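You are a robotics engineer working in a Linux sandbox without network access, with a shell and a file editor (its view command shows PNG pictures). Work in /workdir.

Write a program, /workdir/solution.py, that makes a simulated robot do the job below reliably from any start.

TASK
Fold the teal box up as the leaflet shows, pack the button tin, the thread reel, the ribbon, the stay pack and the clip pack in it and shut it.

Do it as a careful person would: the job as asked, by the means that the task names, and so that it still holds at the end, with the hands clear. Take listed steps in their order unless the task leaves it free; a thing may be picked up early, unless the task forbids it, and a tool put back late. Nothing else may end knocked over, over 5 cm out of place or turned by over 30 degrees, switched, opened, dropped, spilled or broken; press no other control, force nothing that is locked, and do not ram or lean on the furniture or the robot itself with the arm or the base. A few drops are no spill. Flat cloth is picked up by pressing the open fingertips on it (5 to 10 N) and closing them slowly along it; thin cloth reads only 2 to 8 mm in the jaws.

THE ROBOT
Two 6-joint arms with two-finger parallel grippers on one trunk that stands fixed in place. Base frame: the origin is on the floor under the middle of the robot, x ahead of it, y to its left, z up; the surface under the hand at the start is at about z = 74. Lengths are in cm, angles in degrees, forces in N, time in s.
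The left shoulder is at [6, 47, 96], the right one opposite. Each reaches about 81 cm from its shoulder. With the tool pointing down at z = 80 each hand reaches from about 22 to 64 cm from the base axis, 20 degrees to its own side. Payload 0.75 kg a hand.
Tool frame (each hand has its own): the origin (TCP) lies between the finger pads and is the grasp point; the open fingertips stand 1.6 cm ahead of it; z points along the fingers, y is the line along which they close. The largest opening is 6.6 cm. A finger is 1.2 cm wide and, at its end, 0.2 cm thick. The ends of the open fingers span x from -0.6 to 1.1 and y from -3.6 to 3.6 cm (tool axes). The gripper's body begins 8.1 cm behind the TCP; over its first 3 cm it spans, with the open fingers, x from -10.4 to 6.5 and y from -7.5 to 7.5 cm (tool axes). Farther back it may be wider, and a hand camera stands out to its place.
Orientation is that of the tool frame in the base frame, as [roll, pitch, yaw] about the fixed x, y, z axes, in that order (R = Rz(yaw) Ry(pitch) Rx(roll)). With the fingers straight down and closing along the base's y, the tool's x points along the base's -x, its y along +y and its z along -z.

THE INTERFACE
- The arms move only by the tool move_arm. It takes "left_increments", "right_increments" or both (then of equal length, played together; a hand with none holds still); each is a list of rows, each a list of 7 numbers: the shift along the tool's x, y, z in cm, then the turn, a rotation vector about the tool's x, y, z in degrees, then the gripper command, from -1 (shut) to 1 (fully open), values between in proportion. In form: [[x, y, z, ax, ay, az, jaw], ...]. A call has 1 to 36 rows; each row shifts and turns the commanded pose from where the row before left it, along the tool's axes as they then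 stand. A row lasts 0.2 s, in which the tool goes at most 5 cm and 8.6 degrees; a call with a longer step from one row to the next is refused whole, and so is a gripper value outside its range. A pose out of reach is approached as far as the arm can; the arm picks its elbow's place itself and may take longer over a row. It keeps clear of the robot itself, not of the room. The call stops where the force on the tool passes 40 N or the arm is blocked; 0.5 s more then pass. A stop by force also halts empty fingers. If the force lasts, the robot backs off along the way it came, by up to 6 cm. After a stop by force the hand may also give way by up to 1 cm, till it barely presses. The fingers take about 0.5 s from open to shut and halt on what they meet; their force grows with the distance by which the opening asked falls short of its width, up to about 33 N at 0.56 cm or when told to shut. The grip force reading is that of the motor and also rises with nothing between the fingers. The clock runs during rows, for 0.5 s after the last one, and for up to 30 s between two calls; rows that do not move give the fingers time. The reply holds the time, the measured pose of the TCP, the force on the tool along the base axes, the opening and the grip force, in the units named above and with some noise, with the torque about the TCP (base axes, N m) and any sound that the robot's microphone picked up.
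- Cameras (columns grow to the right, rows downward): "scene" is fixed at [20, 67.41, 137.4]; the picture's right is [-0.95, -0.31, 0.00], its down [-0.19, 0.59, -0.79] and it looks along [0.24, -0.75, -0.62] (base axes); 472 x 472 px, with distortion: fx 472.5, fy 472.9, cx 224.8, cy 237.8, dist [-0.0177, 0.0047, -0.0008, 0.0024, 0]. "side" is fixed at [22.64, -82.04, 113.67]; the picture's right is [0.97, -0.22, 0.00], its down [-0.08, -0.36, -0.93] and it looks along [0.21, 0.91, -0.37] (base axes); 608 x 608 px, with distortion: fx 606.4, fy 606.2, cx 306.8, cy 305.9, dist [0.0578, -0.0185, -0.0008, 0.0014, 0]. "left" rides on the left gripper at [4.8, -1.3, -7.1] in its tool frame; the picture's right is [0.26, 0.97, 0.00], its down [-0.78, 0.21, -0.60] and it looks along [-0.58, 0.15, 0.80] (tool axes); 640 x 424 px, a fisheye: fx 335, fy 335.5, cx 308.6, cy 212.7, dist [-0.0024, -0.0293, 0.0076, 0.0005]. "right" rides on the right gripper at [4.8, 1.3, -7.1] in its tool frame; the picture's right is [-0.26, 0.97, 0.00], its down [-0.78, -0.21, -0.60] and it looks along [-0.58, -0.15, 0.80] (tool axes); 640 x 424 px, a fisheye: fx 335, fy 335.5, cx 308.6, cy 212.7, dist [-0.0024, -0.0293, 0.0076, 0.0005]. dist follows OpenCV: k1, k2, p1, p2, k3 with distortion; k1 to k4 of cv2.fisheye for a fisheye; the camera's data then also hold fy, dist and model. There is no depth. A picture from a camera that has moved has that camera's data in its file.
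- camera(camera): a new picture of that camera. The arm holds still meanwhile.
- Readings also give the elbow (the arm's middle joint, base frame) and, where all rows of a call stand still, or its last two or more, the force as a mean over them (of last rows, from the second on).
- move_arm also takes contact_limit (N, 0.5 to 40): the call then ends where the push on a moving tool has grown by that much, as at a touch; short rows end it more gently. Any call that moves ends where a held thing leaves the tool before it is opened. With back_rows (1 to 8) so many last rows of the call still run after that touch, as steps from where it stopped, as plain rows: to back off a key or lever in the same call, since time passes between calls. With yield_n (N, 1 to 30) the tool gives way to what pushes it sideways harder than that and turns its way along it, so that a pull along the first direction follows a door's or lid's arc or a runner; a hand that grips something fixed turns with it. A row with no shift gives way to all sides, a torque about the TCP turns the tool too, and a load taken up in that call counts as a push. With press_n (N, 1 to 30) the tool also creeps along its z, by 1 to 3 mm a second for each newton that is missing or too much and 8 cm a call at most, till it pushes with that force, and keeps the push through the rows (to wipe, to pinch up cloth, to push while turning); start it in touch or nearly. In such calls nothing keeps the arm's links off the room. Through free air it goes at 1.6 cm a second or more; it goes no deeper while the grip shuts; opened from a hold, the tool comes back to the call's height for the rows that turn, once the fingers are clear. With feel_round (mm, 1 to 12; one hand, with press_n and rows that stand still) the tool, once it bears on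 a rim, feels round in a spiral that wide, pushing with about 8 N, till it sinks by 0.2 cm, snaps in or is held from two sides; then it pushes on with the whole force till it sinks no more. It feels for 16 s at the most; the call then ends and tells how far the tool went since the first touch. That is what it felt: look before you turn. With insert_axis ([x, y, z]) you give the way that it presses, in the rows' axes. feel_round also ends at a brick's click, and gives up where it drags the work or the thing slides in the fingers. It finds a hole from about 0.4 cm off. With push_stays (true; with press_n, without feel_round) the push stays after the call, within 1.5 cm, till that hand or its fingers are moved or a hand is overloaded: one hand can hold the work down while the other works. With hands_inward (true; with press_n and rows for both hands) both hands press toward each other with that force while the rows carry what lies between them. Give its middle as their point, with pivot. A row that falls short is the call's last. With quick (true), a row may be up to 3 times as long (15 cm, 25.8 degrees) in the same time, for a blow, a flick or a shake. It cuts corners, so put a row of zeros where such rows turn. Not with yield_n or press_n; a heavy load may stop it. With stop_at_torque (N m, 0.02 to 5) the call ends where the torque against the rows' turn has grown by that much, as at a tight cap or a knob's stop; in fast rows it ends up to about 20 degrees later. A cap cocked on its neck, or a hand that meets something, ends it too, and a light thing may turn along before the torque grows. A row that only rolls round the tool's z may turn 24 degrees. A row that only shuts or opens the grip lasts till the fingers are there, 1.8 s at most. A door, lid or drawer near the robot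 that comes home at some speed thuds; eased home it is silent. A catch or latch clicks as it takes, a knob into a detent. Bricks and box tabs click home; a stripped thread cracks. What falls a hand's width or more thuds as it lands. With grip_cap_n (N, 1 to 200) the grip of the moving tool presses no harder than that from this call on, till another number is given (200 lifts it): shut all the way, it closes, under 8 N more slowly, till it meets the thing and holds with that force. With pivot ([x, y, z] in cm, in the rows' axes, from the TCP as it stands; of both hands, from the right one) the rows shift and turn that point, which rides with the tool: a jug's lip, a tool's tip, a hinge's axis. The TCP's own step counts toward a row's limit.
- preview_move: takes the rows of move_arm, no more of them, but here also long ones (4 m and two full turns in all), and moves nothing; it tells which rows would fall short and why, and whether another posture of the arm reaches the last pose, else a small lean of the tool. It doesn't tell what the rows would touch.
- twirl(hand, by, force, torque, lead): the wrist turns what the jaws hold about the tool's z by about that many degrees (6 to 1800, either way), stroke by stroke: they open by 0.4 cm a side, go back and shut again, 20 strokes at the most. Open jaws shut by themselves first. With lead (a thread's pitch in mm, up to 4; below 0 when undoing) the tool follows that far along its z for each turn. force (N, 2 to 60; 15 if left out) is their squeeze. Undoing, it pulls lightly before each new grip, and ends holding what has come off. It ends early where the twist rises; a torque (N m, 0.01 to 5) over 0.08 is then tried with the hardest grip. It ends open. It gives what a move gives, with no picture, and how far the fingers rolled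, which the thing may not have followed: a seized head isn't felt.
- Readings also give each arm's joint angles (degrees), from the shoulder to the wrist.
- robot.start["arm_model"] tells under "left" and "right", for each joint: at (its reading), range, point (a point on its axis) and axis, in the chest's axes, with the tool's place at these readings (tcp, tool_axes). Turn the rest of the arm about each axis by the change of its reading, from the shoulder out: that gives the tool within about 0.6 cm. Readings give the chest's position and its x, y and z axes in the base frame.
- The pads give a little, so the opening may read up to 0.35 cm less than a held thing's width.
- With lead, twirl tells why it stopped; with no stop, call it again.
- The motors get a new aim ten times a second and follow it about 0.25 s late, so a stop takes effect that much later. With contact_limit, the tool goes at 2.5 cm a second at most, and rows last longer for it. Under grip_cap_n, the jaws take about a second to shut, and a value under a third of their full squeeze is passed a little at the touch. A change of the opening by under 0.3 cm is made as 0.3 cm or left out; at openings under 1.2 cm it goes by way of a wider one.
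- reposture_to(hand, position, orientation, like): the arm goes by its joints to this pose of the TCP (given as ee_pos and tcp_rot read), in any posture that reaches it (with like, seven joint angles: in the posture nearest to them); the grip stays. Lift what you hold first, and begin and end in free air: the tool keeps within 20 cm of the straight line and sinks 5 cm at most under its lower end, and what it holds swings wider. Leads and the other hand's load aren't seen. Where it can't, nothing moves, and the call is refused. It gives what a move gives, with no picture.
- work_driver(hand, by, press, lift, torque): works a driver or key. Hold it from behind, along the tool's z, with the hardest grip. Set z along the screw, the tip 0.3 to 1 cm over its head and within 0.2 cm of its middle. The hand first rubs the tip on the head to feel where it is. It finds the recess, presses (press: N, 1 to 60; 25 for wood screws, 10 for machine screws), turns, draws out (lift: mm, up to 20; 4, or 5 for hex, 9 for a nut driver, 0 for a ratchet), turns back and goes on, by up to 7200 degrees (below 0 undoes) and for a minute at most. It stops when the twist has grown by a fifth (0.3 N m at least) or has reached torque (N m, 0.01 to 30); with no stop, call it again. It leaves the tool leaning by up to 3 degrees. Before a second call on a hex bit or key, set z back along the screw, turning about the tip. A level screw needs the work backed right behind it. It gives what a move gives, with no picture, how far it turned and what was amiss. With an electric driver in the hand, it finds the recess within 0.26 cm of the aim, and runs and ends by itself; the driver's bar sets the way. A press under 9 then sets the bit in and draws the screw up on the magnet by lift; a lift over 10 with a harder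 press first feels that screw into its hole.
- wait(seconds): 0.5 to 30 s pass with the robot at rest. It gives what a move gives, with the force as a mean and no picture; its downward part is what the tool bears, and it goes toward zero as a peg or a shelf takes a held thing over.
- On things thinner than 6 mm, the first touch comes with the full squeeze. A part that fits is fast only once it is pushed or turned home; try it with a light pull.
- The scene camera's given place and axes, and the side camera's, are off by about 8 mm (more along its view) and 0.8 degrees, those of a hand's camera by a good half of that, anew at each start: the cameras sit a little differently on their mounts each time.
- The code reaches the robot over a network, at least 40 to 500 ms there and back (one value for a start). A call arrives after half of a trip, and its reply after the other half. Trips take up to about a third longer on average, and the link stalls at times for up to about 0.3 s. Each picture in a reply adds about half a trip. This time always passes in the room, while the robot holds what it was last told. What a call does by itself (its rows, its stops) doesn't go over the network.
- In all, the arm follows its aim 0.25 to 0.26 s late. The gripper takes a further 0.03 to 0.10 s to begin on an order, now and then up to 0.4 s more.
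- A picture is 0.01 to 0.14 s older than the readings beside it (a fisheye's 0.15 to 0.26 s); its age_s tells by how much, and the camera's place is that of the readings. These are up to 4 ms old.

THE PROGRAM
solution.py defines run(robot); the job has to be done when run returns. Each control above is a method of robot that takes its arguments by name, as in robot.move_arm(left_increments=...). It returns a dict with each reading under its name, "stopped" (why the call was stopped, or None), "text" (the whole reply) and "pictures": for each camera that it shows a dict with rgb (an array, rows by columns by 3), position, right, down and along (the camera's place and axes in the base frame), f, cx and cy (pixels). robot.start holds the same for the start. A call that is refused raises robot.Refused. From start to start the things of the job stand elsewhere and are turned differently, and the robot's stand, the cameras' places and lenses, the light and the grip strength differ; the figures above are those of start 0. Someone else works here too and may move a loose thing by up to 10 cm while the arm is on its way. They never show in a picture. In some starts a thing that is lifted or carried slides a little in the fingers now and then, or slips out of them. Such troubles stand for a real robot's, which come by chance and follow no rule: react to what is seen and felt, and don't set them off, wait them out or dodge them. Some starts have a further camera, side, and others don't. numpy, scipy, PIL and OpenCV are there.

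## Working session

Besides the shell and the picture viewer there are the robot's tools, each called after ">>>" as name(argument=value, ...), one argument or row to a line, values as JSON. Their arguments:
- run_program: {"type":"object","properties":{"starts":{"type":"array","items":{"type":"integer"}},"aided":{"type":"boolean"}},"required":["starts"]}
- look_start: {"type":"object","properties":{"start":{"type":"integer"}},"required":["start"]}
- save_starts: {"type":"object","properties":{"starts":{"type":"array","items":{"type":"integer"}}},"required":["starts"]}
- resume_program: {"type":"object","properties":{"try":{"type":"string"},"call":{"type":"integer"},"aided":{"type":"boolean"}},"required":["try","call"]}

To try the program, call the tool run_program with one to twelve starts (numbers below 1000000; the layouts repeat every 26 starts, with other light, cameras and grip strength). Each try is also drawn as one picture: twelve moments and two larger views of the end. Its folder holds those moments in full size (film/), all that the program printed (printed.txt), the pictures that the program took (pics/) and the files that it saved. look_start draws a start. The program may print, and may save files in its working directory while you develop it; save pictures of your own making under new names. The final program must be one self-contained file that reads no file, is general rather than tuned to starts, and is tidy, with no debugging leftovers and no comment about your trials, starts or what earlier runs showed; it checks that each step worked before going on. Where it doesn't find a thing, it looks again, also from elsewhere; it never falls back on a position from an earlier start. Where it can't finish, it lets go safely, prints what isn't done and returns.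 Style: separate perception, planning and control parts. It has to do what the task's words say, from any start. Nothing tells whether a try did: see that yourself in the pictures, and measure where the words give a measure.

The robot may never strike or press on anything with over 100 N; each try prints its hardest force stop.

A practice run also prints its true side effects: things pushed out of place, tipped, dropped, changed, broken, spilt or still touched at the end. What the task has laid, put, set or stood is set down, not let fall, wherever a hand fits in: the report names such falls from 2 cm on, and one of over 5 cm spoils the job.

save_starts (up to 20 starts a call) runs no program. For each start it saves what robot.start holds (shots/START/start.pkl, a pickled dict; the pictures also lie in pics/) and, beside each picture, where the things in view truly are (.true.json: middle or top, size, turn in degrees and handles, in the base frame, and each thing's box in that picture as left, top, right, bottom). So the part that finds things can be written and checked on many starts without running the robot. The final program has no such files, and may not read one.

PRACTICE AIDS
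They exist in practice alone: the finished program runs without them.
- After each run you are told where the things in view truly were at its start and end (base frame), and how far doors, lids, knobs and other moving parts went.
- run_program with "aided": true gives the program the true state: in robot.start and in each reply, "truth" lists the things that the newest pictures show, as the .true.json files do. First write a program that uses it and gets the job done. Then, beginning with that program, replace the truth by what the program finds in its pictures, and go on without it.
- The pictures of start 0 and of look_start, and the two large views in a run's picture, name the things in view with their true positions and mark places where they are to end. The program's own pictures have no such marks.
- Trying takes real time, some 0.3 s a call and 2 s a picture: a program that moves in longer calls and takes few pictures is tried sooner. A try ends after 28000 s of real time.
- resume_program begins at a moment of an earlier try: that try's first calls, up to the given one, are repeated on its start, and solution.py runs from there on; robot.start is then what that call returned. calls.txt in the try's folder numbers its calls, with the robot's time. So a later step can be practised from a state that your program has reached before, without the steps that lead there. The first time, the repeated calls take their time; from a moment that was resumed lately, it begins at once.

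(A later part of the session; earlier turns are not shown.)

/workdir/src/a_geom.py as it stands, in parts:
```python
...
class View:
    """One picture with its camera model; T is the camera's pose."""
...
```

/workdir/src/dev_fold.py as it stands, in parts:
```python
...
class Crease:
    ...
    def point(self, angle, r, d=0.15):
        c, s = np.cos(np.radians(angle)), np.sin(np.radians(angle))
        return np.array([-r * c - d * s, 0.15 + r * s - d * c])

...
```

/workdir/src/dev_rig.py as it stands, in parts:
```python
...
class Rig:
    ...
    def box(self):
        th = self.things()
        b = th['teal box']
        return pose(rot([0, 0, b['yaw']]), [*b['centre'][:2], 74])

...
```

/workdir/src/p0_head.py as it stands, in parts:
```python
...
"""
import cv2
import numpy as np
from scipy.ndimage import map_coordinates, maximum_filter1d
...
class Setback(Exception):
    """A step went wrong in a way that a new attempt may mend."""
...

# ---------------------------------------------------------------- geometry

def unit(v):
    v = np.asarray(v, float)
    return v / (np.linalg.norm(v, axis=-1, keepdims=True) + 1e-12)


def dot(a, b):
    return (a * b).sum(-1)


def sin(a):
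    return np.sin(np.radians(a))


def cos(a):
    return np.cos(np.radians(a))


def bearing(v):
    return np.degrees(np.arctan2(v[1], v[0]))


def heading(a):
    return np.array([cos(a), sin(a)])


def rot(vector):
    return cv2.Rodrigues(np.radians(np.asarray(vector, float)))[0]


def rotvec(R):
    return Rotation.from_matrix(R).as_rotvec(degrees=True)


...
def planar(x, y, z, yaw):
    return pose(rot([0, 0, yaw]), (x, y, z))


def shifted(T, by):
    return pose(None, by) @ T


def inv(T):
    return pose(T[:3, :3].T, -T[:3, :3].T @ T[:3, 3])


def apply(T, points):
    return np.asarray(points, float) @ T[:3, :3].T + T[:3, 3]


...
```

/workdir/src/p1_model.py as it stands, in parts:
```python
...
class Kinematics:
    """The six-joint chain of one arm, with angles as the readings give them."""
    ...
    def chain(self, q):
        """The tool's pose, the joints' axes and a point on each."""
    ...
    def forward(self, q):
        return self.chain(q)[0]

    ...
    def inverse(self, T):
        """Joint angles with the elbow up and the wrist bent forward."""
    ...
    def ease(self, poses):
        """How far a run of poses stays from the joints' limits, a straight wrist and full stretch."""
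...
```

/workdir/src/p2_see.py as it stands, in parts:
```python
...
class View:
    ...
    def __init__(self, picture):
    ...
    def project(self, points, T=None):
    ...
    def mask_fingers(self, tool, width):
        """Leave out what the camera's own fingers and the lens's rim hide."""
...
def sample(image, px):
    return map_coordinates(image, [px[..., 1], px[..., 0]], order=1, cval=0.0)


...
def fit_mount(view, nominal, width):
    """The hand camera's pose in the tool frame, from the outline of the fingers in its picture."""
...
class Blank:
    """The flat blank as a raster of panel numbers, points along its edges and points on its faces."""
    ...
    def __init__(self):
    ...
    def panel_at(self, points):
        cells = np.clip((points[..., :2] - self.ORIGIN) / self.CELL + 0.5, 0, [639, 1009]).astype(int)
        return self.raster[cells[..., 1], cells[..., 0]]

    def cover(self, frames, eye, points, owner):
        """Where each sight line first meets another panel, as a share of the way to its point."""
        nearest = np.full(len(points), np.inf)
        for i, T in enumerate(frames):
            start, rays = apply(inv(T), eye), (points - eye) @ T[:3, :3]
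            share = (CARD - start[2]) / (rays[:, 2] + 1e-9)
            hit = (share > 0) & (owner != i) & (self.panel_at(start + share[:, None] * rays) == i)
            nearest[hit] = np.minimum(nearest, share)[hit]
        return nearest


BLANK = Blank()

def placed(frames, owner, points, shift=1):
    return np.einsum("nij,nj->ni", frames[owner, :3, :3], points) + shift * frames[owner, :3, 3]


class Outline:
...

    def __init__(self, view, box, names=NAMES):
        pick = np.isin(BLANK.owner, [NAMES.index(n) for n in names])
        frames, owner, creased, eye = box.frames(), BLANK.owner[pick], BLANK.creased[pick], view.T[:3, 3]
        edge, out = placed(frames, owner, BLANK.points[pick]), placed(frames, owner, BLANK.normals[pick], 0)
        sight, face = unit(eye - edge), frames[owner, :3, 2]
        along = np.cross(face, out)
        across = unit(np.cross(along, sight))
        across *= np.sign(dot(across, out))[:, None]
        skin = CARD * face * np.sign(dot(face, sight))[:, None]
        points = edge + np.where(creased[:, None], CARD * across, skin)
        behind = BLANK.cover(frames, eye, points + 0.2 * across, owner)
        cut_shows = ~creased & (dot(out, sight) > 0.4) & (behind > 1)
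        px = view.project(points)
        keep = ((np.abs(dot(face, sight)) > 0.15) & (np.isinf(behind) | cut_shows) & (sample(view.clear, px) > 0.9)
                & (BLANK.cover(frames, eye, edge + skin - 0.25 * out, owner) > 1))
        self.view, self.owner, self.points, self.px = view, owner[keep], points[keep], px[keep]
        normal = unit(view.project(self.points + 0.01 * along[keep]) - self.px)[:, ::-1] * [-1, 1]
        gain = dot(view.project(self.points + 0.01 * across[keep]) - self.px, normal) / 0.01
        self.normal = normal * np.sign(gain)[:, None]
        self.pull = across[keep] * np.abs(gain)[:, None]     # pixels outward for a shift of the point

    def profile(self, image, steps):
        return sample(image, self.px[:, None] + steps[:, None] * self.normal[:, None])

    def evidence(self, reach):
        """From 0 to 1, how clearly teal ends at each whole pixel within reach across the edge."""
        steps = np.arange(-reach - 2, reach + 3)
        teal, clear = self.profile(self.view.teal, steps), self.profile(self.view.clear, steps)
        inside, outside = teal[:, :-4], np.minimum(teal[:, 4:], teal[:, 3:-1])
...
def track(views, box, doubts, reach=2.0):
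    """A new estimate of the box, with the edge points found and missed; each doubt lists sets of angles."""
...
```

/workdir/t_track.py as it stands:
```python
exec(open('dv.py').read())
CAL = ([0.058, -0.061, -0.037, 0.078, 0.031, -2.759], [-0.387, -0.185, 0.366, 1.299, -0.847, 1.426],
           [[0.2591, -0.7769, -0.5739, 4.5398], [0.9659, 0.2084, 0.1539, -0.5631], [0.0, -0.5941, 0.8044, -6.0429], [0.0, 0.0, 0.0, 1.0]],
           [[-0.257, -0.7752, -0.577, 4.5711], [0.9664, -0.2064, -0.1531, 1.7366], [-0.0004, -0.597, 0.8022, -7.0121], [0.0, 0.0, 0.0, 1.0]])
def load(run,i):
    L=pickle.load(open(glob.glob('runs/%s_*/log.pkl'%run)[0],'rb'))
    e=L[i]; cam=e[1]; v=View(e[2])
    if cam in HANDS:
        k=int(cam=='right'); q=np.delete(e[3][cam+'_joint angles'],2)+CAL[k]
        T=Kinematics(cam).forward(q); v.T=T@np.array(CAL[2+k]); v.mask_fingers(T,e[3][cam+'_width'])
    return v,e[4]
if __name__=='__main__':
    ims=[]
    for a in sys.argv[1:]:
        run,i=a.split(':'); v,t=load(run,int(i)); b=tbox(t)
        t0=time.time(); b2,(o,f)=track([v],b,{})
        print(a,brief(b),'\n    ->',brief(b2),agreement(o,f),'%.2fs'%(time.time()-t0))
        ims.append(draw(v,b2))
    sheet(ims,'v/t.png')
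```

View /workdir/v/t.png

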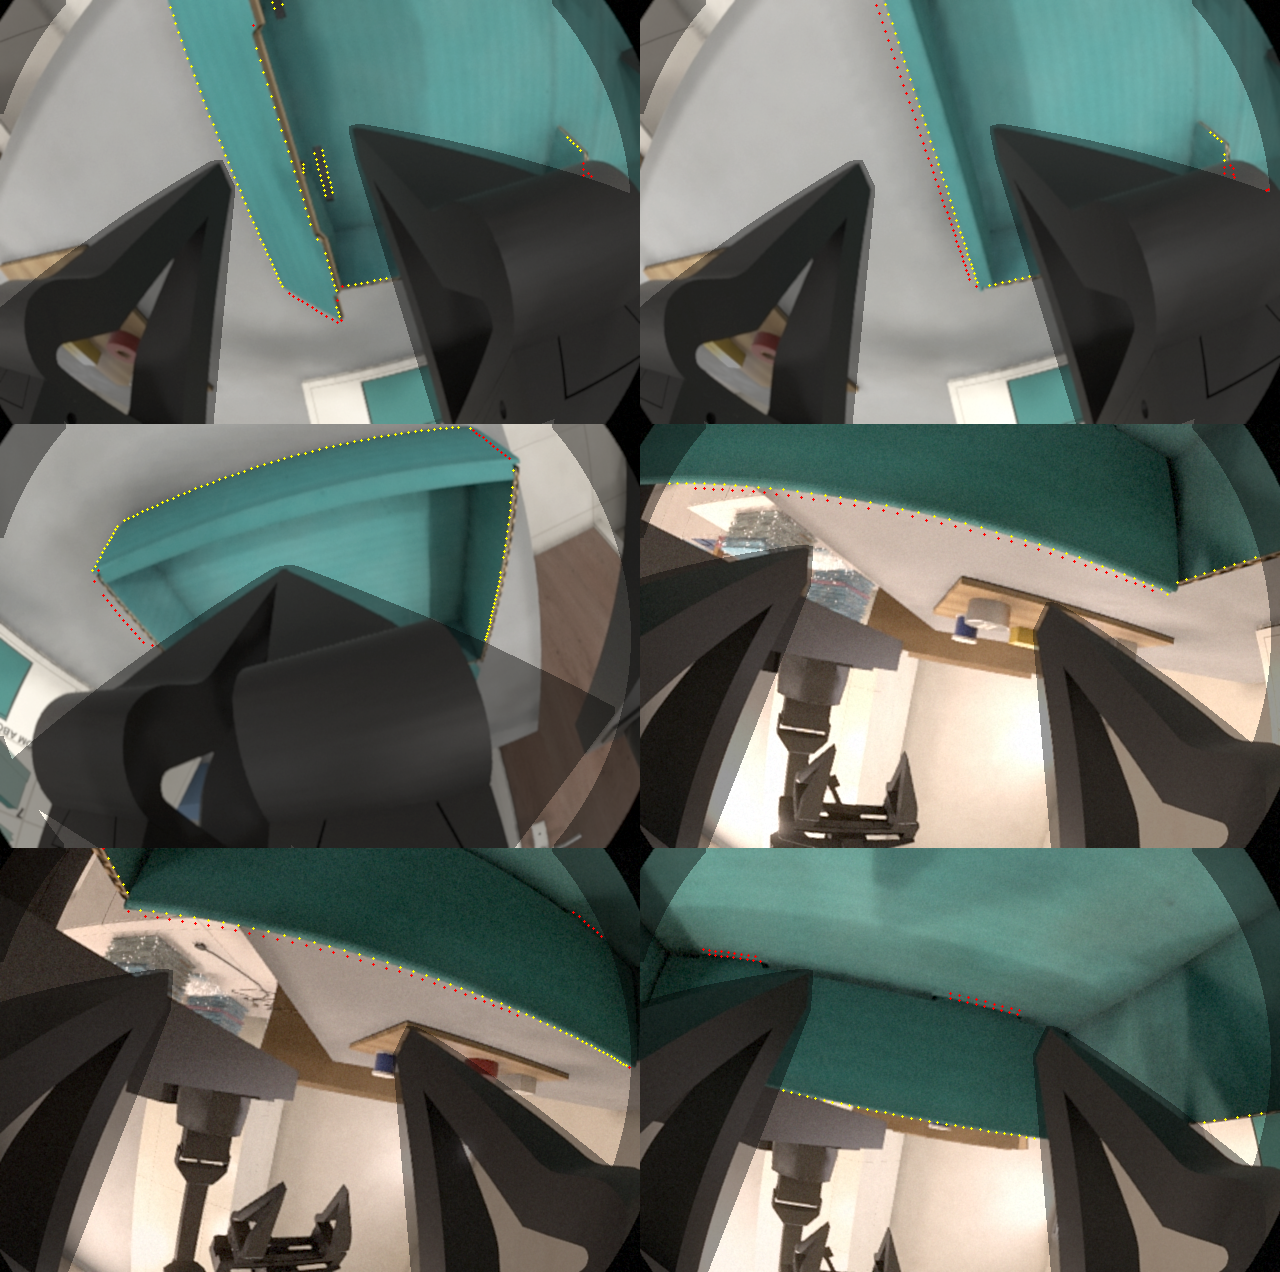

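```bash
cd /workdir; python3 - <<'E'
s=open('src/p2_see.py').read()
a=s.index('    def cover(self'); b=s.index('BLANK = Blank()')
s=s[:a]+'''    def cover(self, frames, eye, points, owner=-1):
        """Where each sight line first meets a panel other than its owner, as a share of the way to its point."""
        start, rays = (eye - frames[:, None, :3, 3]) @ frames[:, :3, :3], (points - eye) @ frames[:, :3, :3]
        share = (CARD - start[..., 2]) / (rays[..., 2] + 1e-9)
        panel = np.arange(len(frames))[:, None]
        hit = (share > 0) & (owner != panel) & (self.panel_at(start + share[..., None] * rays) == panel)
        return np.where(hit, share, np.inf).min(0)


'''+s[b:]
a=s.index('    def __init__(self, view, box, names=NAMES)'); b=s.index('    def profile')
s=s[:a]+'''    def __init__(self, view, box, names=NAMES):
        frames, eye = box.frames(), view.T[:3, 3]
        edge = placed(frames, BLANK.owner, BLANK.points)
        pick = np.isin(BLANK.owner, [NAMES.index(n) for n in names]) & (sample(view.clear, view.project(edge)) > 0.9)
        owner, creased, edge = BLANK.owner[pick], BLANK.creased[pick], edge[pick]
        out, sight, face = placed(frames, owner, BLANK.normals[pick], 0), unit(eye - edge), frames[owner, :3, 2]
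        face *= np.sign(dot(face, sight))[:, None]
        along = np.cross(face, out)
        across = unit(np.cross(along, sight))
        across *= np.sign(dot(across, out))[:, None]
        near = edge + CARD * np.where(creased[:, None], across, face)
        far = edge - CARD * face
        behind = BLANK.cover(frames, eye, near + 0.2 * across, owner)
        against_room = np.isinf(behind) & np.isinf(BLANK.cover(frames, eye, edge + 0.08 * across, owner))
        cut_shows = ~creased & (dot(out, sight) > 0.4) & (behind > 1)
        face_shows = (dot(face, sight) > 0.15) & (BLANK.cover(frames, eye, edge + CARD * face - 0.25 * out, owner) > 1)
        at_near = face_shows & (against_room | cut_shows)
        at_far = cut_shows & (dot(out, sight) > 0.7) & np.isfinite(BLANK.cover(frames, eye, far + 0.2 * across, owner))
        self.view, self.owner = view, np.r_[owner[at_near], owner[at_far]]
        self.points, along = np.r_[near[at_near], far[at_far]], np.r_[along[at_near], along[at_far]]
        across = np.r_[across[at_near], -across[at_far]]
        self.px = view.project(self.points)
        normal = unit(view.project(self.points + 0.01 * along) - self.px)[:, ::-1] * [-1, 1]
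        gain = dot(view.project(self.points + 0.01 * across) - self.px, normal) / 0.01
        self.normal = normal * np.sign(gain)[:, None]
        self.pull = across * np.abs(gain)[:, None]     # pixels outward for a shift of the point

'''+s[b:]
open('src/p2_see.py','w').write(s)
E
python3 t_track2.py
```

```text
024 101 4.5 0.03 -0.07 0.2 a5.7 111/18 | 0.04 -0.14 0.2 a4.7 112/19 | 0.03 -0.12 0.2 a5.2 111/19 | 0.03 -0.06 0.2 a5.5 111/18 | 0.04 -0.07 0.2 a5.2 111/18 0.3s
024 109 26.6 0.10 -0.21 -0.5 a27.4 105/20 | 0.09 -0.24 -0.4 a27.1 105/20 | 0.10 -0.19 -0.4 a27.5 106/19 | 0.09 -0.26 -0.4 a26.9 105/20 | 0.11 -0.13 -0.5 a28.2 105/18 0.3s
024 117 51.1 -0.03 -0.19 -0.3 a49.6 93/21 | 0.03 -0.13 -0.4 a50.9 91/22 | -0.03 -0.12 -0.3 a49.6 92/22 | -0.01 -0.10 -0.4 a50.1 92/22 | -0.01 -0.14 -0.4 a50.1 92/22 0.3s
024 125 70.9 2.40 -0.10 2.4 a97.6 45/29 | 2.74 -0.08 1.1 a100.0 39/25 | 0.10 -0.05 -0.7 a72.0 78/18 | 0.10 -0.04 -0.7 a72.0 78/18 | 0.01 -0.16 -0.5 a70.5 78/19 0.3s
024 133 73.3 0.06 -0.19 0.2 a73.8 81/18 | 0.06 -0.20 0.3 a73.7 81/18 | 2.16 -0.16 2.9 a96.9 46/26 | 0.08 -0.18 0.2 a74.2 81/18 | 0.05 -0.19 0.3 a73.7 81/18 0.3s
024 135 73.3 -0.01 -0.19 0.4 a72.5 124/4 | 0.11 -0.17 0.2 a74.4 115/2 | -0.01 -0.19 0.4 a72.5 124/4 | -0.01 -0.19 0.4 a72.6 124/4 | 0.01 -0.19 0.4 a72.9 123/3 0.3s
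028 40 73.4 0.19 -0.13 0.0 a72.1 131/16 | 0.18 -0.13 -0.0 a72.2 131/16 | 0.19 -0.13 -0.0 a72.1 131/16 | 0.19 -0.13 -0.0 a72.1 131/16 | 0.17 -0.13 0.0 a72.3 131/16 0.3s
028 65 72.5 0.11 -0.09 -0.1 a73.6 99/0 | 0.11 -0.09 -0.1 a73.6 99/0 | 0.11 -0.10 -0.1 a73.5 99/0 | 0.11 -0.09 -0.1 a73.6 99/0 | 0.05 -0.11 0.0 a72.7 97/2 0.3s
028 81 66.0 -0.00 -0.08 0.3 a65.9 123/3 | -0.03 -0.08 0.3 a65.8 124/2 | -0.03 -0.07 0.2 a65.8 124/2 | -0.02 -0.07 0.3 a65.9 123/3 | -0.00 -0.08 0.3 a65.9 123/3 0.2s
028 92 66.2 -0.01 -0.00 0.4 a66.4 152/13 | -0.04 0.00 0.3 a66.7 156/8 | 0.01 0.01 0.4 a66.3 151/14 | -0.04 -0.01 0.2 a66.6 155/9 | 0.00 0.00 0.4 a66.4 152/13 0.2s
038:86 38.50 7.00 -21.0 FW51.3 WT55.3 IW30.3 LS85.0 LFE84.9 LBE84.0 RS85.0 RFE84.4 RBE84.6 
    -> 38.45 7.06 -20.4 FW58.0 WT33.9 IW44.0 LS85.0 LFE84.9 LBE84.0 RS84.9 RFE84.5 RBE84.5 121 15 4.67s
039:22 38.70 7.00 -20.0 FW89.7 WT70.0 IW107.9 LS85.0 LFE89.6 LBE84.0 RS85.0 RFE89.6 RBE84.6 
    -> 38.28 7.04 -20.0 FW93.9 WT35.6 IW47.9 LS85.0 LFE89.6 LBE84.0 RS84.8 RFE89.6 RBE84.6 52 0 4.61s
040:12 38.50 7.20 -20.0 FW89.6 WT70.4 IW106.9 BW-0.4 LS85.0 LFE89.6 LBE84.0 RS85.0 RFE89.6 RBE84.6 
    -> 38.82 7.23 -19.6 FW91.2 WT77.3 IW106.7 BW-0.4 LS85.3 LFE89.6 LBE84.0 RS85.0 RFE89.6 RBE84.6 102 33 4.96s
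043:5 38.50 7.20 -20.0 FW89.7 WT70.0 IW107.8 LS89.8 LFE84.0 LBE84.0 RS89.6 RFE84.0 RBE84.6 
    -> 38.36 7.24 -19.9 FW24.1 WT77.3 IW106.7 LS89.8 LFE84.0 LBE84.0 RS89.6 RFE84.0 RBE84.6 62 20 0.95s
043:8 38.50 7.20 -20.0 FW89.7 WT70.0 IW107.8 LS89.8 LFE89.6 LBE84.0 RS89.6 RFE84.0 RBE84.6 
    -> 38.59 7.23 -19.9 FW88.5 WT70.7 IW97.4 LS89.8 LFE89.6 LBE84.0 RS89.6 RFE84.0 RBE84.6 57 0 1.04s
044:7 38.50 7.20 -20.0 FW89.7 WT70.0 IW107.8 LS89.8 LFE84.0 LBE84.0 RS89.6 RFE84.0 RBE84.6 
    -> 38.76 7.41 -19.9 FW73.0 WT74.7 IW97.4 LS89.8 LFE84.0 LBE84.0 RS89.5 RFE84.0 RBE84.6 37 36 0.88s
```

View /workdir/v/t.png

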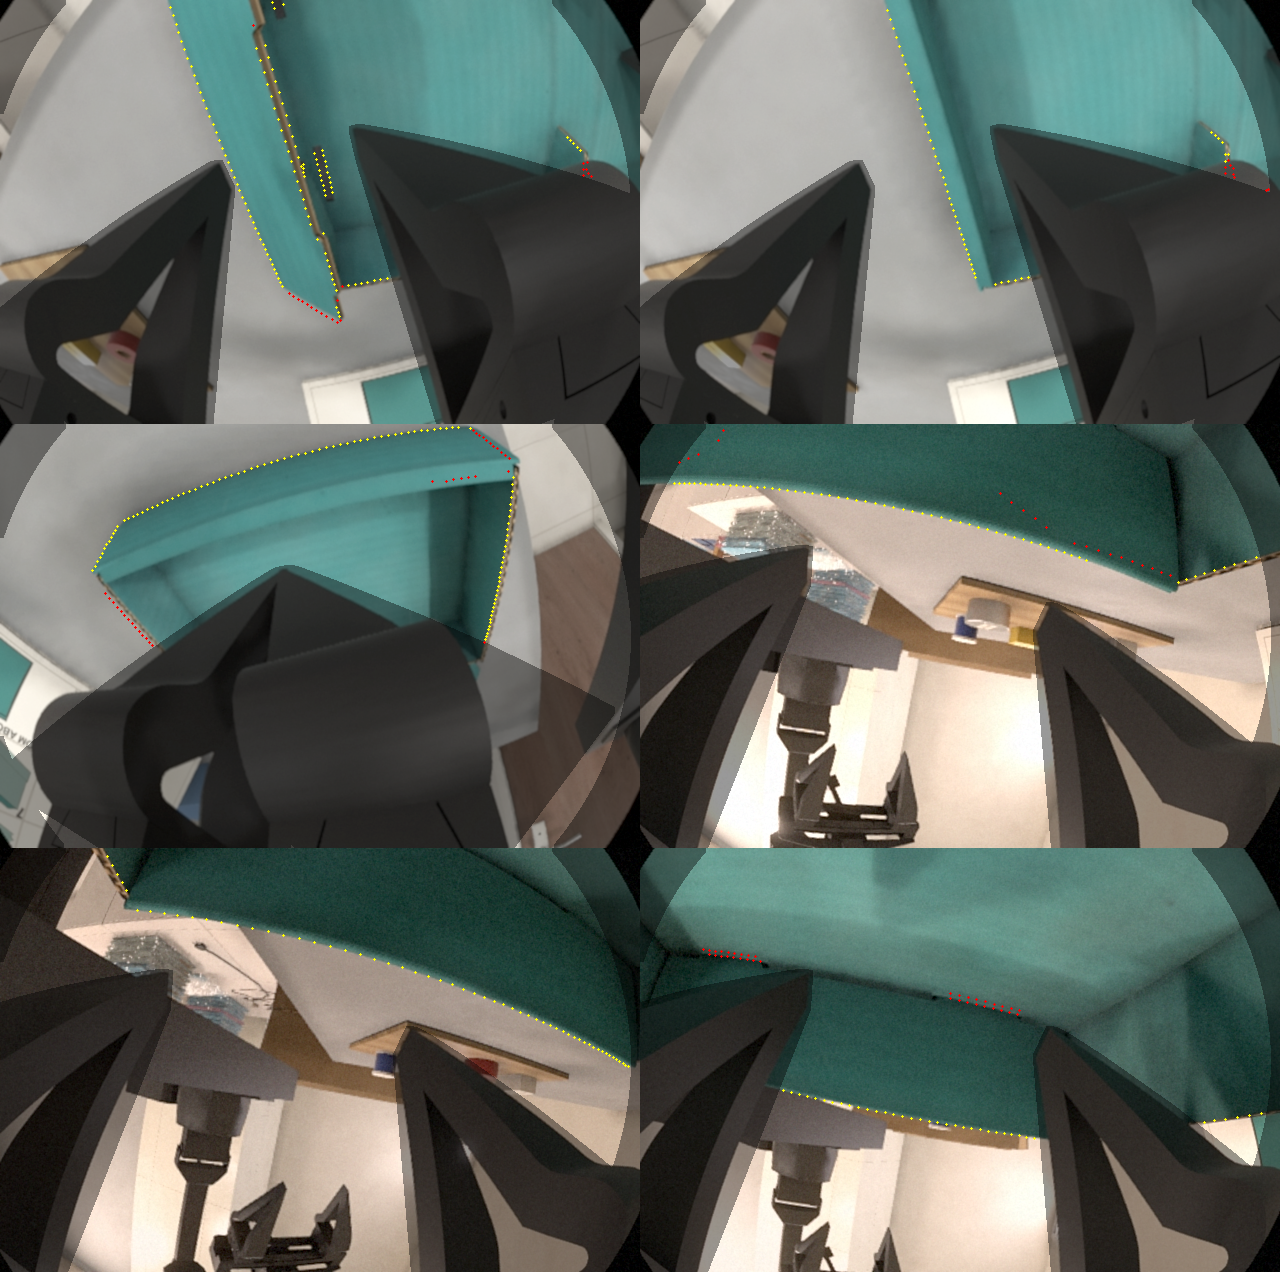

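```bash
cd /workdir; cat > src/p4_plan.py <<'E'


# ---------------------------------------------------------------- planning

class Step(NamedTuple):
    """One row of a move: the true tool pose, the opening, and the force to exert at a point of the tool."""
    T: np.ndarray
    opening: float = None
    force: tuple = (0, 0, 0)
    contact: tuple = (TIP_EDGE[1], 0, TIP)


class Fold(NamedTuple):
    """Where an edge panel is pinched, the angle that it has to keep, and how far it is bent for that."""
    point: tuple
    inward: tuple
    turn: int
    length: float
    rest: float
    top: float


FOLDS = {"left side": Fold((-9.65, 4), (1, 0), 1, 4.51, 82, 147),
         "right side": Fold((9.65, 5), (-1, 0), -1, 4.51, 82, 147),
         "inner wall": Fold((0, -12.5), (0, 1), 1, 4.55, 11, 52),
         "flap": Fold((0, 26.5), (0, -1), -1, 3.47, 48, 108),
         "left wing": Fold((-9.2, 20), (1, 0), 1, 3.65, 88, 160),
         "right wing": Fold((9.2, 20), (-1, 0), -1, 3.65, 88, 160)}

# Places for the box at which the hands reach its sides, its front and its lid.
SIDE_PLACE, FRONT_PLACE, LID_PLACE = planar(42, 17, TABLE, 0), planar(36.8, 2.4, TABLE, -20), planar(40, 1, TABLE, 0)


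def tool(azimuth, tilt, roll=0):
    """A tool tilted from straight down toward the azimuth; with no roll its camera is underneath."""
    return rot([0, 0, azimuth]) @ rot([0, 180 - tilt, 0]) @ rot([0, 0, roll])


def tip_at(R, point, edge=1, y=0):
    """The tool pose that has a point of a fingertip's edge at the given point."""
    return pose(R, np.asarray(point, float) - R @ [TIP_EDGE[edge], y, TIP])


def raised(T, by):
    return shifted(T, by * UP)


def drawn_back(T, by):
    return shifted(T, -by * T[:3, 2])


def line(poses, step=1.5, turn=6.0, **fields):
    """Steps along straight lines from the first pose through the others."""
    steps = []
    for A, B in zip(poses, poses[1:]):
        shift, vector = B[:3, 3] - A[:3, 3], rotvec(A[:3, :3].T @ B[:3, :3])
        count = int(max(np.linalg.norm(shift) / step, np.linalg.norm(vector) / turn) - 1e-3) + 1
        steps += [Step(pose(A[:3, :3] @ rot(vector * k), A[:3, 3] + shift * k), **fields)
                  for k in np.arange(1, count + 1) / count]
    return steps


def swing(kin, A, B, opening=None):
    """Steps from one pose to another by an even turn of the joints, with no dip on the way."""
    start, end = kin.inverse(A), kin.inverse(B)
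    for count in range(1, 200):
        shares = np.arange(count + 1) / count
        poses = [kin.forward(start + (end - start) * k) for k in shares]
        poses = [raised(T, max(0, np.interp(k, (0, 1), (A[2, 3], B[2, 3])) - T[2, 3])) for T, k in zip(poses, shares)]
        if len(line(poses, 3.5, 7.5)) == count:
            break
    return [Step(T, opening) for T in poses[1:]]


def pressing(box, point, azimuth, tilt):
    """The pose at which the shut fingertips rest on a point of the box."""
    return box.T @ tip_at(tool(azimuth, tilt), point, 2)


def sliding(box, place, point, R, force=5):
    """Steps that press on a point of the box and take it along to where it lies at the new place."""
    turn = bearing((place @ inv(box.T))[:2, 0])
    shift = place[:3, 3] - box.T[:3, 3]
    shares = np.linspace(0, 1, int((np.linalg.norm(shift) + 0.35 * abs(turn)) / 0.8) + 3)
    tips = np.array([apply(box.T @ planar(0, 0, 0, turn * k), point) + shift * k for k in shares])
    return [Step(tip_at(R, tip, 2), force=force * (0.5 * move / (np.linalg.norm(move) + 0.02) - UP))
            for tip, move in zip(tips[[0, *range(len(tips))]], np.diff(tips, axis=0, prepend=tips[[0, 0]]))]


class Section:
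    """A crease on the table seen end-on: u runs across it and z up, and the jaws close in that plane."""

    def __init__(self, box, point, inward, turn=1):
        u = np.array([*inward, 0.0])
        self.T, self.turn = box.T @ pose(np.column_stack([u, np.cross(UP, u), UP]), (*point, 0)), turn

    def grip(self, u, z, tilt, width=OPEN, finger=1):
        """The pose with the inner (1) or outer (-1) fingertip at (u, z), pointing outward by the tilt."""
        R = rot([0, tilt, 0]) @ [[0, self.turn, 0], [self.turn, 0, 0], [0, 0, -1]]
        return self.T @ tip_at(R, (u, 0, z), y=finger * self.turn * width / 2)

    def vector(self, u, z):
        return self.T[:3, :3] @ [u, 0, z]


class Pinch(Section):
    """Folds an edge panel with one hand: the inner fingertip pins the card while the outer one lifts the panel."""
    LEAN, PIN = -2.4, 20

    def __init__(self, box, fold, angle, farthest=3.2):
        super().__init__(box, fold.point, fold.inward, fold.turn)
        self.length, self.angle = fold.length, angle
        self.pin = min(farthest, OPEN - 0.55 - fold.length * cos(angle))

    def face(self, angle, r):
        """From the pinning fingertip to the panel's outer face, r from the crease."""
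        return np.stack([-r * cos(angle) - CARD * sin(angle) - self.pin, r * sin(angle) - CARD * (1 + cos(angle))], -1)

    def touch(self, tilt, angle):
        """The opening at which the outer finger meets the panel, and how far up that finger its edge lies."""
        points = self.face(angle, np.linspace(0, self.length, 91)) - [0, 0.2 * sin(tilt)]
        up = points @ heading(90 - tilt)
        return (points @ heading(180 - tilt) - 0.092 * up)[up >= min(0, up.max())].max(), up[-1]

    def step(self, tilt, width, opening=None, inward=0, share=1):
        return Step(self.grip(self.pin, 2 * CARD + 0.2 * sin(max(tilt, 0)), tilt, width),
                    width if opening is None else opening, self.vector(inward, -self.PIN * share),
                    (TIP_EDGE[1], self.turn * width / 2, TIP))

    def brace(self, angle):
        """The inward push that keeps the pin from sliding under the hard squeeze that a flat panel needs."""
        return 5 * np.clip(1.5 - angle / 30, 0, 1) * (self.angle < 25)

    def squeeze(self):
        return np.interp(self.angle, (3, 25), (15, 8))

    def above(self, z):
        return self.grip(self.pin, z, self.LEAN)

    def pinning(self):
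        return [Step(self.above(0.6))] + [self.step(self.LEAN, OPEN, share=k) for k in (0, 0.5, 1)]

    def closing(self):
        width = self.touch(self.LEAN, self.angle)[0]
        widths = np.linspace(OPEN, width - 0.15, 3 + int(OPEN - width))[1:]
        return [self.step(self.LEAN, w, width - 1, self.brace(self.angle) * (w < width)) for w in widths]

    def course(self, top, most_tilt):
        """Tilt, opening and angle along a stroke: the edge rides on the pad, then slides up it."""
        seat, course = self.touch(self.LEAN, self.angle)[1], [(self.LEAN - 1.2, OPEN, self.angle)]
        for angle in np.linspace(self.angle, top, int((top - self.angle) / 4) + 2)[1:]:
            edge = self.face(angle, self.length)
            tilt = bearing(edge * [-1, 1]) - np.degrees(np.arcsin(np.clip(seat / np.linalg.norm(edge), -1, 1)))
            tilt = max(tilt, course[-1][0] + 1.2)
            if tilt > most_tilt and angle - most_tilt < 58:
                break
            tilt = min(tilt, most_tilt)
            course.append((tilt, self.touch(tilt, angle)[0], angle))
        return course[1:]

    def rising(self, top, width):
        """One stroke toward the angle top, from the opening at which the fingers met the panel."""
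        course = self.course(top, 33)
        if not course or course[-1][2] < top:
            course = self.course(top, 43)
        misfit = np.clip(width - self.touch(self.LEAN, self.angle)[0], -0.6, 0.2) * np.linspace(1, 0, len(course))
        steps = [self.step(t, w + d, max(1.3, w + d - 1), self.brace(a)) for (t, w, a), d in zip(course, misfit)]
        return steps + steps[-1:] * (10 if course[-1][2] > 120 else 2) + self.releasing(*course[-1][:2])

    def bending(self, top):
        """The outer fingertip presses the standing panel over to the angle top and keeps it there a while."""
        course = []
        for angle in np.arange(top, 69, -5)[::-1]:
            tip = self.face(angle, 0.68 * self.length * np.interp(angle, (70, 110), (0.2, 1))) - [0, 0.1]
            course.append((bearing(tip * [-1, 1]), np.linalg.norm(tip)))
        course = [*np.linspace((self.LEAN, OPEN), course[0], 6)[1:-1], *course, *course[-1:] * 10, *course[:-9:-2]]
        return [self.step(*c) for c in course] + self.releasing(*course[-1])

    def releasing(self, tilt, width):
        steps = [self.step(tilt, w) for w in np.linspace(width + 0.3, OPEN, int((OPEN - width) / 0.7) + 2)]
        steps += [self.step(tilt, OPEN, share=0)]
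        return steps + line([steps[-1].T, raised(steps[-1].T, 0.5), raised(steps[-1].T, 6)])


class Twist:
    """Bends an ear about its upright crease, held by its faces from above."""

    def __init__(self, box, name, kin, top):
        self.box, self.top, self.angle = box, top, box.angles[name]
        self.corner = np.sign(PANELS[name][1])
        self.lean = 3.3 * cos(box.angles[PANELS[name][0]])
        self.turn = max((1, -1), key=lambda turn: kin.ease([self.grip(a, turn=turn) for a in np.linspace(0, top, 9)]))

    def grip(self, angle, z=2.5, out=0.1, turn=None):
        along = np.array([-sin(angle), cos(angle), 0]) * [*self.corner, 0]
        x = along * (turn or self.turn)
        point = np.array([*self.corner * [9.65 + out, 7.32], z]) + 4.2 * along
        return self.box.T @ tip_at(np.column_stack([x, np.cross(x, UP), -UP]), point)

    def above(self, z):
        return self.grip(self.angle, z, self.lean)

    def closing(self):
        return line([self.above(2.5), self.grip(self.angle)], 0.15, opening=0) + [Step(self.grip(self.angle))] * 2

    def bending(self):
        rest = 0.586 * self.top - 7.5
        angles = [*np.arange(self.top, self.angle, -7.5)[::-1], *[self.top] * 10, *np.arange(self.top, rest, -7.5)]
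        return ([Step(self.grip(a)) for a in angles] + [Step(self.grip(rest, z), 3) for z in (2.6, 2.7, 2.8)]
                + line([self.grip(rest, 2.8), self.grip(rest, 8)], 2))


class Front(Section):
    """Raises the front wall, rolls the inner wall over it and seats its tabs."""

    def __init__(self, box):
        super().__init__(box, (0, -7.66), (0, 1))
        self.wall, self.bend = box.angles["front wall"], box.angles["wall top"] + box.angles["inner wall"]

    @staticmethod
    def inner_point(wall, bend, off):
        """Outside the inner wall by off, 3 cm from its crease."""
        lengths, angles = [4.51, 0.66, 3.0, off], wall + np.array([0, 0.38 * bend, bend, bend - 90])
        return heading(180 - angles) @ lengths + [0, CARD]

    def before_raising(self, z):
        return self.grip(-10.8, z, -40, finger=-1)

    def raising(self):
        """The outer finger slides under the inner wall and swings the front wall up by it."""
        steps = [Step(self.grip(u, 0.33, -40, finger=-1), OPEN) for u in (-10.4, -10, -9.6, -9.2, -8.7)]
        for angle in (*range(5, 101, 5), *[100] * 6, *range(90, 44, -10)):
            r, width = np.interp(angle, (0, 25, 60), (8.7, 7.7, 7.4)), np.interp(angle, (15, 50), (OPEN, 3))
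            steps.append(Step(self.grip(*r * heading(180 - angle) + [0, CARD], -40, width, -1), width))
        return steps + line([steps[-1].T, self.grip(-10, 9, -40, 3, -1)])

    def before_rolling(self, back):
        return self.grip(*self.inner_point(self.wall, self.bend, 1.5) + [-back / 2, back], -30)

    def rolling(self):
        """The inner finger pushes the inner wall over the top and down."""
        keys = np.array([[self.wall, self.bend, -30, 0], [86, max(28, self.bend), -20, 3.5],
                         [90, max(60, self.bend), -10, 7], [90, 95, 0, 7], [88, 135, 0, 7]])
        steps = []
        for k in (*np.arange(0.125, 1, 0.125), *np.arange(1, 3.1, 0.25), *np.linspace(3, 3.7, 5)[1:]):
            wall, bend, tilt, push = (np.interp(k, range(len(keys)), key) for key in keys.T)
            force = push * self.vector(*heading(90 - wall - bend) * [bend < 95, 1])
            steps.append(Step(self.grip(*self.inner_point(wall, bend, 0.2), tilt), OPEN, force, (0, OPEN / 2, TIP)))
        return steps

    def sinking(self):
        return [Step(self.grip(3, z, 0, w), w, -5 * UP, (0, w / 2, TIP))
                for z, w in zip(np.linspace(3.3, 0.7, 7), (5.6, 4.6, 3.6, 3.3, 3.3, 3.3, 3.3))]

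    def clamping(self):
        return ([Step(self.grip(w - 0.15, 0.7, 0, w), w) for w in (3.0, 2.7, 2.4, 2.0, 1.6)]
                + [Step(self.grip(w - 0.15, 0.7, 0, w), 0) for w in (1.3, 1.0, 1.0, 1.0)])

    def astride(self, z, tilt=0):
        return self.grip(0.33, z, tilt, 0)

    def seating(self):
        """Rocking the hard grip draws the inner wall down along the front wall, its tabs into the slots."""
        return ([Step(self.astride(1.6, tilt), opening) for tilt, opening in
                 [(-2, 1.7), (-5, 1.7), *[(-5, 0)] * 3, *[(t, 0) for t in range(-3, 10, 2)], (9, 0), (9, 0),
                  *[(3, 2.2)] * 3]] + line([self.astride(1.6, 3), self.astride(8)]))


class Back(Section):
    """Raises the back wall and the lid, and brings the lid down."""

    def __init__(self, box):
        super().__init__(box, (0, 7.66), (0, 1))
        self.wall, self.lid, self.flap = (box.angles[name] for name in ("back wall", "lid", "flap"))

    def flap_point(self, wall, lid, flap, along):
        return heading(np.cumsum([wall, lid, flap])) @ [4.49, 14.35, along] + [0, CARD]

    def on_flap(self, angle, along=1.2):
        """The grip on the flap while back wall and lid share the angle."""
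        return self.grip(*self.flap_point(0.56 * angle, 0.44 * angle, self.flap, along),
                         max(90 - self.flap - angle, -55), 0)

    def lifting(self, top):
        rest = 0.586 * top - 13
        angles = [*np.arange(top, self.wall + self.lid, -5)[::-1], *[top] * 5, *np.arange(top, rest, -7)]
        return ([Step(self.on_flap(a)) for a in angles] + [Step(self.on_flap(rest, b), 4) for b in (1.3, 1.45, 1.6)]
                + line([self.on_flap(rest, 1.6), self.on_flap(rest, 8)]))

    def straddle(self, tilt, back=0.0, z=2.6):
        """One finger behind the back wall, the other on the lid."""
        return self.grip(CARD + back, z, tilt)

    def behind(self):
        """Where the straddling hand is clear of the lid's end."""
        return self.straddle(68, self.flap_point(self.wall, self.lid, self.flap, 0)[0] + 7)
E
cat > src/p5_ctl.py <<'E'


# ---------------------------------------------------------------- control

class Arm:
    """One arm, moved in terms of true tool poses; its commands lead the soft joints by what they lag."""
    STIFFNESS = np.array([43, 265, 227, 40, 70, 30.0])      # N m per radian
    WEIGHT = np.array([1, 8.8, 4.4, 0.8, 0.8, 1])           # N m at full stretch
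    # For each joint: a constant lag, sag under weight, friction, and friction that grows with load.
    LAG = np.array([[0, 0, 0.1, 0], [-0.2, 1.35, 0.12, 0.7], [0, 0.42, 0.2, 0.2],
                    [0, 0, 0.15, 0.2], [0, 0.2, 0.22, 0.1], [0, 0, 0.22, 0]])
    SPREAD = np.array([[0.08, 0, 0.06, 0], [0.25, 0.25, 0.15, 0.2], [0.2, 0.2, 0.12, 0.12],
                       [0.1, 0.2, 0.1, 0.1], [0.1, 0.15, 0.1, 0.1], [0.1, 0, 0.1, 0]])

    def __init__(self, rig, hand):
        self.rig, self.hand, self.kin = rig, hand, Kinematics(hand)
        self.offsets = np.zeros(6)      # true joint angles less their readings
        self.mount = None               # the camera's pose in the tool frame
        self.lag, self.doubt = self.LAG.copy(), np.array([np.diag(s ** 2) for s in self.SPREAD])
        self.load = None
        self.rebase()

    def rebase(self):
        """Take the present pose as the commanded one."""
        self.command, self.goal, self.opening = self.read_pose(), self.joints(), self.width() * (not self.load)
        self.lead, self.bias = np.zeros(6), np.zeros(6)

    def reading(self, key):
        return self.rig.reply[f"{self.hand}_{key}"]

    def width(self):
        return self.reading("width")

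    def read_pose(self):
        return pose(Rotation.from_euler("xyz", self.reading("tcp_rot"), degrees=True).as_matrix(),
                    self.reading("ee_pos"))

    def joints(self):
        """The true joint angles; the finer reading of the tool's pose makes up for their rounding."""
        q, read = np.delete(self.reading("joint angles"), 2), self.read_pose()
        T, axes, points = self.kin.chain(q)
        J = np.c_[np.radians(np.cross(axes, T[:3, 3] - points)) / 0.02, axes / 0.05].T
        miss = np.r_[(read[:3, 3] - T[:3, 3]) / 0.02, rotvec(read[:3, :3] @ T[:3, :3].T) / 0.05]
        return q + np.linalg.solve(J.T @ J + np.eye(6) / 0.04 ** 2, J.T @ miss) + self.offsets

    def pose(self):
        return self.kin.forward(self.joints())

    def aim(self):
        return self.kin.forward(self.goal)

    def causes(self, q, torque=0):
        """The size of each cause of lag, for each joint."""
        T, axes, points = self.kin.chain(q)
        middles = np.array([(points[1] + points[2]) / 2, (points[2] + points[3]) / 2, points[3] + 8 * T[:3, 2]])
        masses = np.array([[0, 0, 0], [0.8, 0.9, 1], [0, 0.9, 1], [0, 0, 1], [0, 0, 1], [0, 0, 0]])
        weight = dot(dot(np.cross(middles - points[:, None], -UP), axes[:, None]), masses) / [1, 90, 45, 6, 6, 1]
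        return np.c_[np.ones(6), weight, -self.lead, -self.lead * np.abs(weight - torque / self.WEIGHT)]

    def rows(self, steps):
        rows = []
        for step, q in [(step, self.kin.inverse(step.T)) for step in steps]:
            self.lead, self.goal = np.clip(self.lead + (q - self.goal) / 0.15, -1, 1), q
            T, axes, points = self.kin.chain(q)
            torque = np.cross(axes, apply(T, step.contact) - points) @ step.force / 100
            causes = self.causes(q, torque) * np.repeat([1, 0.6 if torque.any() else 1], 2)
            lag = dot(self.lag, causes) + self.bias - np.degrees(torque / self.STIFFNESS)
            change = inv(self.command) @ self.kin.forward(q - self.offsets - lag)
            row = np.r_[change[:3, 3], rotvec(change[:3, :3])]
            row /= max(1, np.linalg.norm(row[:3]) / 4.9, np.linalg.norm(row[3:]) / 8.5)
            self.command = self.command @ pose(rot(row[3:]), row[:3])
            self.opening = self.opening if step.opening is None else step.opening
            rows.append([*row.tolist(), float(min(2 * self.opening / OPEN - 1, 1)) if self.opening > 1.2 else -1.0])
        return rows

    def learn(self):
        """At rest in free air, correct the lag model by what is missing to the goal."""
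        causes, miss = self.causes(self.goal), np.clip(self.joints() - self.goal, -1, 1)
        for j in np.flatnonzero(np.abs(self.lead) > 0.99):
            spread = self.doubt[j] @ causes[j]
            gain = spread / (causes[j] @ spread + 0.12 ** 2)
            self.lag[j] += gain * miss[j]
            self.doubt[j] += 0.03 * np.diag(self.SPREAD[j] ** 2) - np.outer(gain, spread)

    def play(self, steps, **options):
        self.rig.play({self: steps}, **options)

    def move(self, *poses, step=1.5, turn=6.0, **fields):
        self.play(line([self.aim(), *poses], step, turn, **fields))

    def come(self, *poses, step=1.2, opening=None):
        """A straight move that ends in free air."""
        self.move(*poses, step=step, opening=opening)
        self.learn()

    def fly(self, T, opening=None):
        self.rig.fly({self: T}, opening)

    def press(self, T, force):
        """Set the shut fingertips down at the pose and bear on it."""
        self.come(raised(T, 0.7), opening=0)
        self.play(line([self.aim(), T], 0.4) + [Step(T, force=-k * force * UP) for k in (0.5, 1)])

    def lifting(self, by):
        """Steps that take off the force and raise the hand from where it is."""
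        T = self.pose()
        return [Step(T), Step(raised(T, 0.5))] + line([raised(T, 0.5), raised(T, by)])

    def push_to(self, T):
        """Reach a pose against a load, adding what the joints fall short."""
        self.move(T, step=0.3, turn=3)
        self.bias += 0.8 * np.clip(self.joints() - self.goal, -2, 2)
        self.play([Step(T)] * 2)

    def sync(self):
        """In free air, make the commanded pose known again."""
        self.rig.call("reposture_to", hand=self.hand, position=list(self.reading("ee_pos")),
                      orientation=list(self.reading("tcp_rot")), like=list(self.reading("joint angles")))
        self.lead *= 0

    def view(self):
        view = View(self.rig.call("camera", camera=self.hand)["pictures"][self.hand])
        if self.mount is None:
            mount, share = fit_mount(view, inv(self.read_pose()) @ view.T, self.width())
            if share < 0.5:
                raise Setback("the fingers don't show clearly in their camera")
            self.mount = mount
        view.T = self.pose() @ self.mount
        view.mask_fingers(self.pose(), self.width())
        return view


class Rig:
    """Both arms and the cameras."""

    def __init__(self, robot):
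        self.robot, self.reply, self.clicks = robot, dict(robot.start), 0
        self.arms = [Arm(self, hand) for hand in HANDS]
        self.fixed = [name for name in robot.start["pictures"] if name not in HANDS]

    def call(self, control, **arguments):
        try:
            reply = getattr(self.robot, control)(**arguments)
        except self.robot.Refused as why:
            raise Setback(f"a move was refused ({why})")
        self.reply.update(reply)
        self.clicks += sum(row.count("click") for row in reply["text"].splitlines() if row.startswith("heard"))
        return reply

    def play(self, steps, **options):
        """Run the steps of one or both arms; the shorter list waits at its end."""
        count = max(map(len, steps.values()))
        rows = {arm.hand: arm.rows(own + own[-1:] * (count - len(own))) for arm, own in steps.items()}
        for i in range(0, count, 36):
            reply = self.call("move_arm", **{hand + "_increments": own[i:i + 36] for hand, own in rows.items()},
                              **options)
            if reply["stopped"] or "out of reach" in reply["text"]:
                raise Setback(reply["stopped"] or "an arm fell short of its aim")

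    def fly(self, targets, opening=None):
        paths = {arm: swing(arm.kin, arm.aim(), T, opening) for arm, T in targets.items()}
        self.play({arm: steps + steps[-1:] for arm, steps in paths.items()})
        for arm in targets:
            arm.learn()

    def back_off(self):
        """Let go of the box and bring both hands up into free air, trusting no earlier command."""
        for arm in self.arms[::-1]:
            T = arm.pose()
            if T[2, 3] < TABLE + 13:
                jaw = -1.0 if arm.load else float(min(2 * (arm.width() + 1.5) / OPEN - 1, 1))
                shifts = [(0, 0, 0)] * 2 + [(0, 0, -1.0)] * 4 + [1.5 * T[2, :3]] * int((TABLE + 13 - T[2, 3]) / 1.5)
                self.call("move_arm", **{arm.hand + "_increments": [[*map(float, s), 0, 0, 0, jaw] for s in shifts]})
        self.sync()

    def sync(self):
        for arm in self.arms:
            arm.rebase()
            arm.sync()

    def fixed_views(self):
        return [View(self.call("camera", camera=name)["pictures"][name]) for name in self.fixed]
E
python3 - <<'E'
s=open('/workdir/src/p0_head.py').read()
s=s.replace('import cv2\n','from typing import NamedTuple\n\nimport cv2\n')
s=s.replace("# ---------------------------------------------------------------- geometry\n","# ---------------------------------------------------------------- geometry\n\nUP = np.array([0, 0, 1.0])\n\n")
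open('/workdir/src/p0_head.py','w').write(s)
E
cat src/a_geom.py | sed -n '/def aim/,/^$/p'; cat src/dev_ctl.py; grep -n "camera\|Refused" runs/057_start1/calls.txt | head -3; python3 - <<'E'
import pickle
L=pickle.load(open('/workdir/runs/057_start1/log.pkl','rb'))
e=[x for x in L if x[0]=='pic'][0]
print(e[3].keys()); print({k:v for k,v in e[2].items() if k!='rgb'})
E
```

```text
def tcp_of(r, side):
    return pose(Rotation.from_euler('xyz', r[side + '_tcp_rot'], degrees=True).as_matrix(), r[side + '_ee_pos'])


def rows_between(A, B, jaw, step=3.0, turn=7.0, n=None):
    d = np.linalg.norm(B[:3, 3] - A[:3, 3])
    rv = rotvec(A[:3, :3].T @ B[:3, :3])
    n = n or max(1, int(np.ceil(max(d / step, np.linalg.norm(rv) / turn))))
    rows = []
    for i in range(n):
        R = A[:3, :3] @ rot(rv * i / n)
        rows.append([float(v) for v in (*(R.T @ (B[:3, 3] - A[:3, 3]) / n), *(rv / n), jaw)])
    return rows


def aim(z, x_hint):
    z = unit(z)
    x = unit(np.asarray(x_hint, float) - z * np.dot(z, x_hint))
    return np.array([x, np.cross(z, x), z]).T
30:30 65.0 s camera
51:51 107.6 s camera
130:130 302.6 s camera
dict_keys(['stopped', 'text', 't', 'left_ee_pos', 'left_tcp_rot', 'left_ft_force', 'left_torque', 'left_width', 'left_gripper_force', 'left_joint angles', 'left_elbow', 'right_ee_pos', 'right_tcp_rot', 'right_ft_force', 'right_torque', 'right_width', 'right_gripper_force', 'right_joint angles', 'right_elbow', "left joints allow a turn about the tool's z of", "right joints allow a turn about the tool's z of", 'chest position', 'chest axes', 'stops so far', 'truth'])
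{'position': array([ 26.08,  64.79, 142.81]), 'right': array([-0.9318, -0.3631,  0.    ]), 'down': array([-0.2467,  0.6331, -0.7337]), 'along': array([ 0.2664, -0.6836, -0.6795]), 'f': 443.0, 'cx': 224.8, 'cy': 237.8, 'fy': 443.3, 'dist': array([-0.0177,  0.0047, -0.0008,  0.0024,  0.    ]), 'model': 'radial', 'age_s': 0.068}
```

```bash
cd /workdir; wc -l src/p*.py; cat src/p0_head.py src/p1_model.py src/p2_see.py src/p4_plan.py src/p5_ctl.py > /tmp/x.py && python3 -c "exec(open('/tmp/x.py').read()); print('ok')"
```

```text
   93 src/p0_head.py
  128 src/p1_model.py
  308 src/p2_see.py
  296 src/p4_plan.py
  182 src/p5_ctl.py
 1007 total
ok
```

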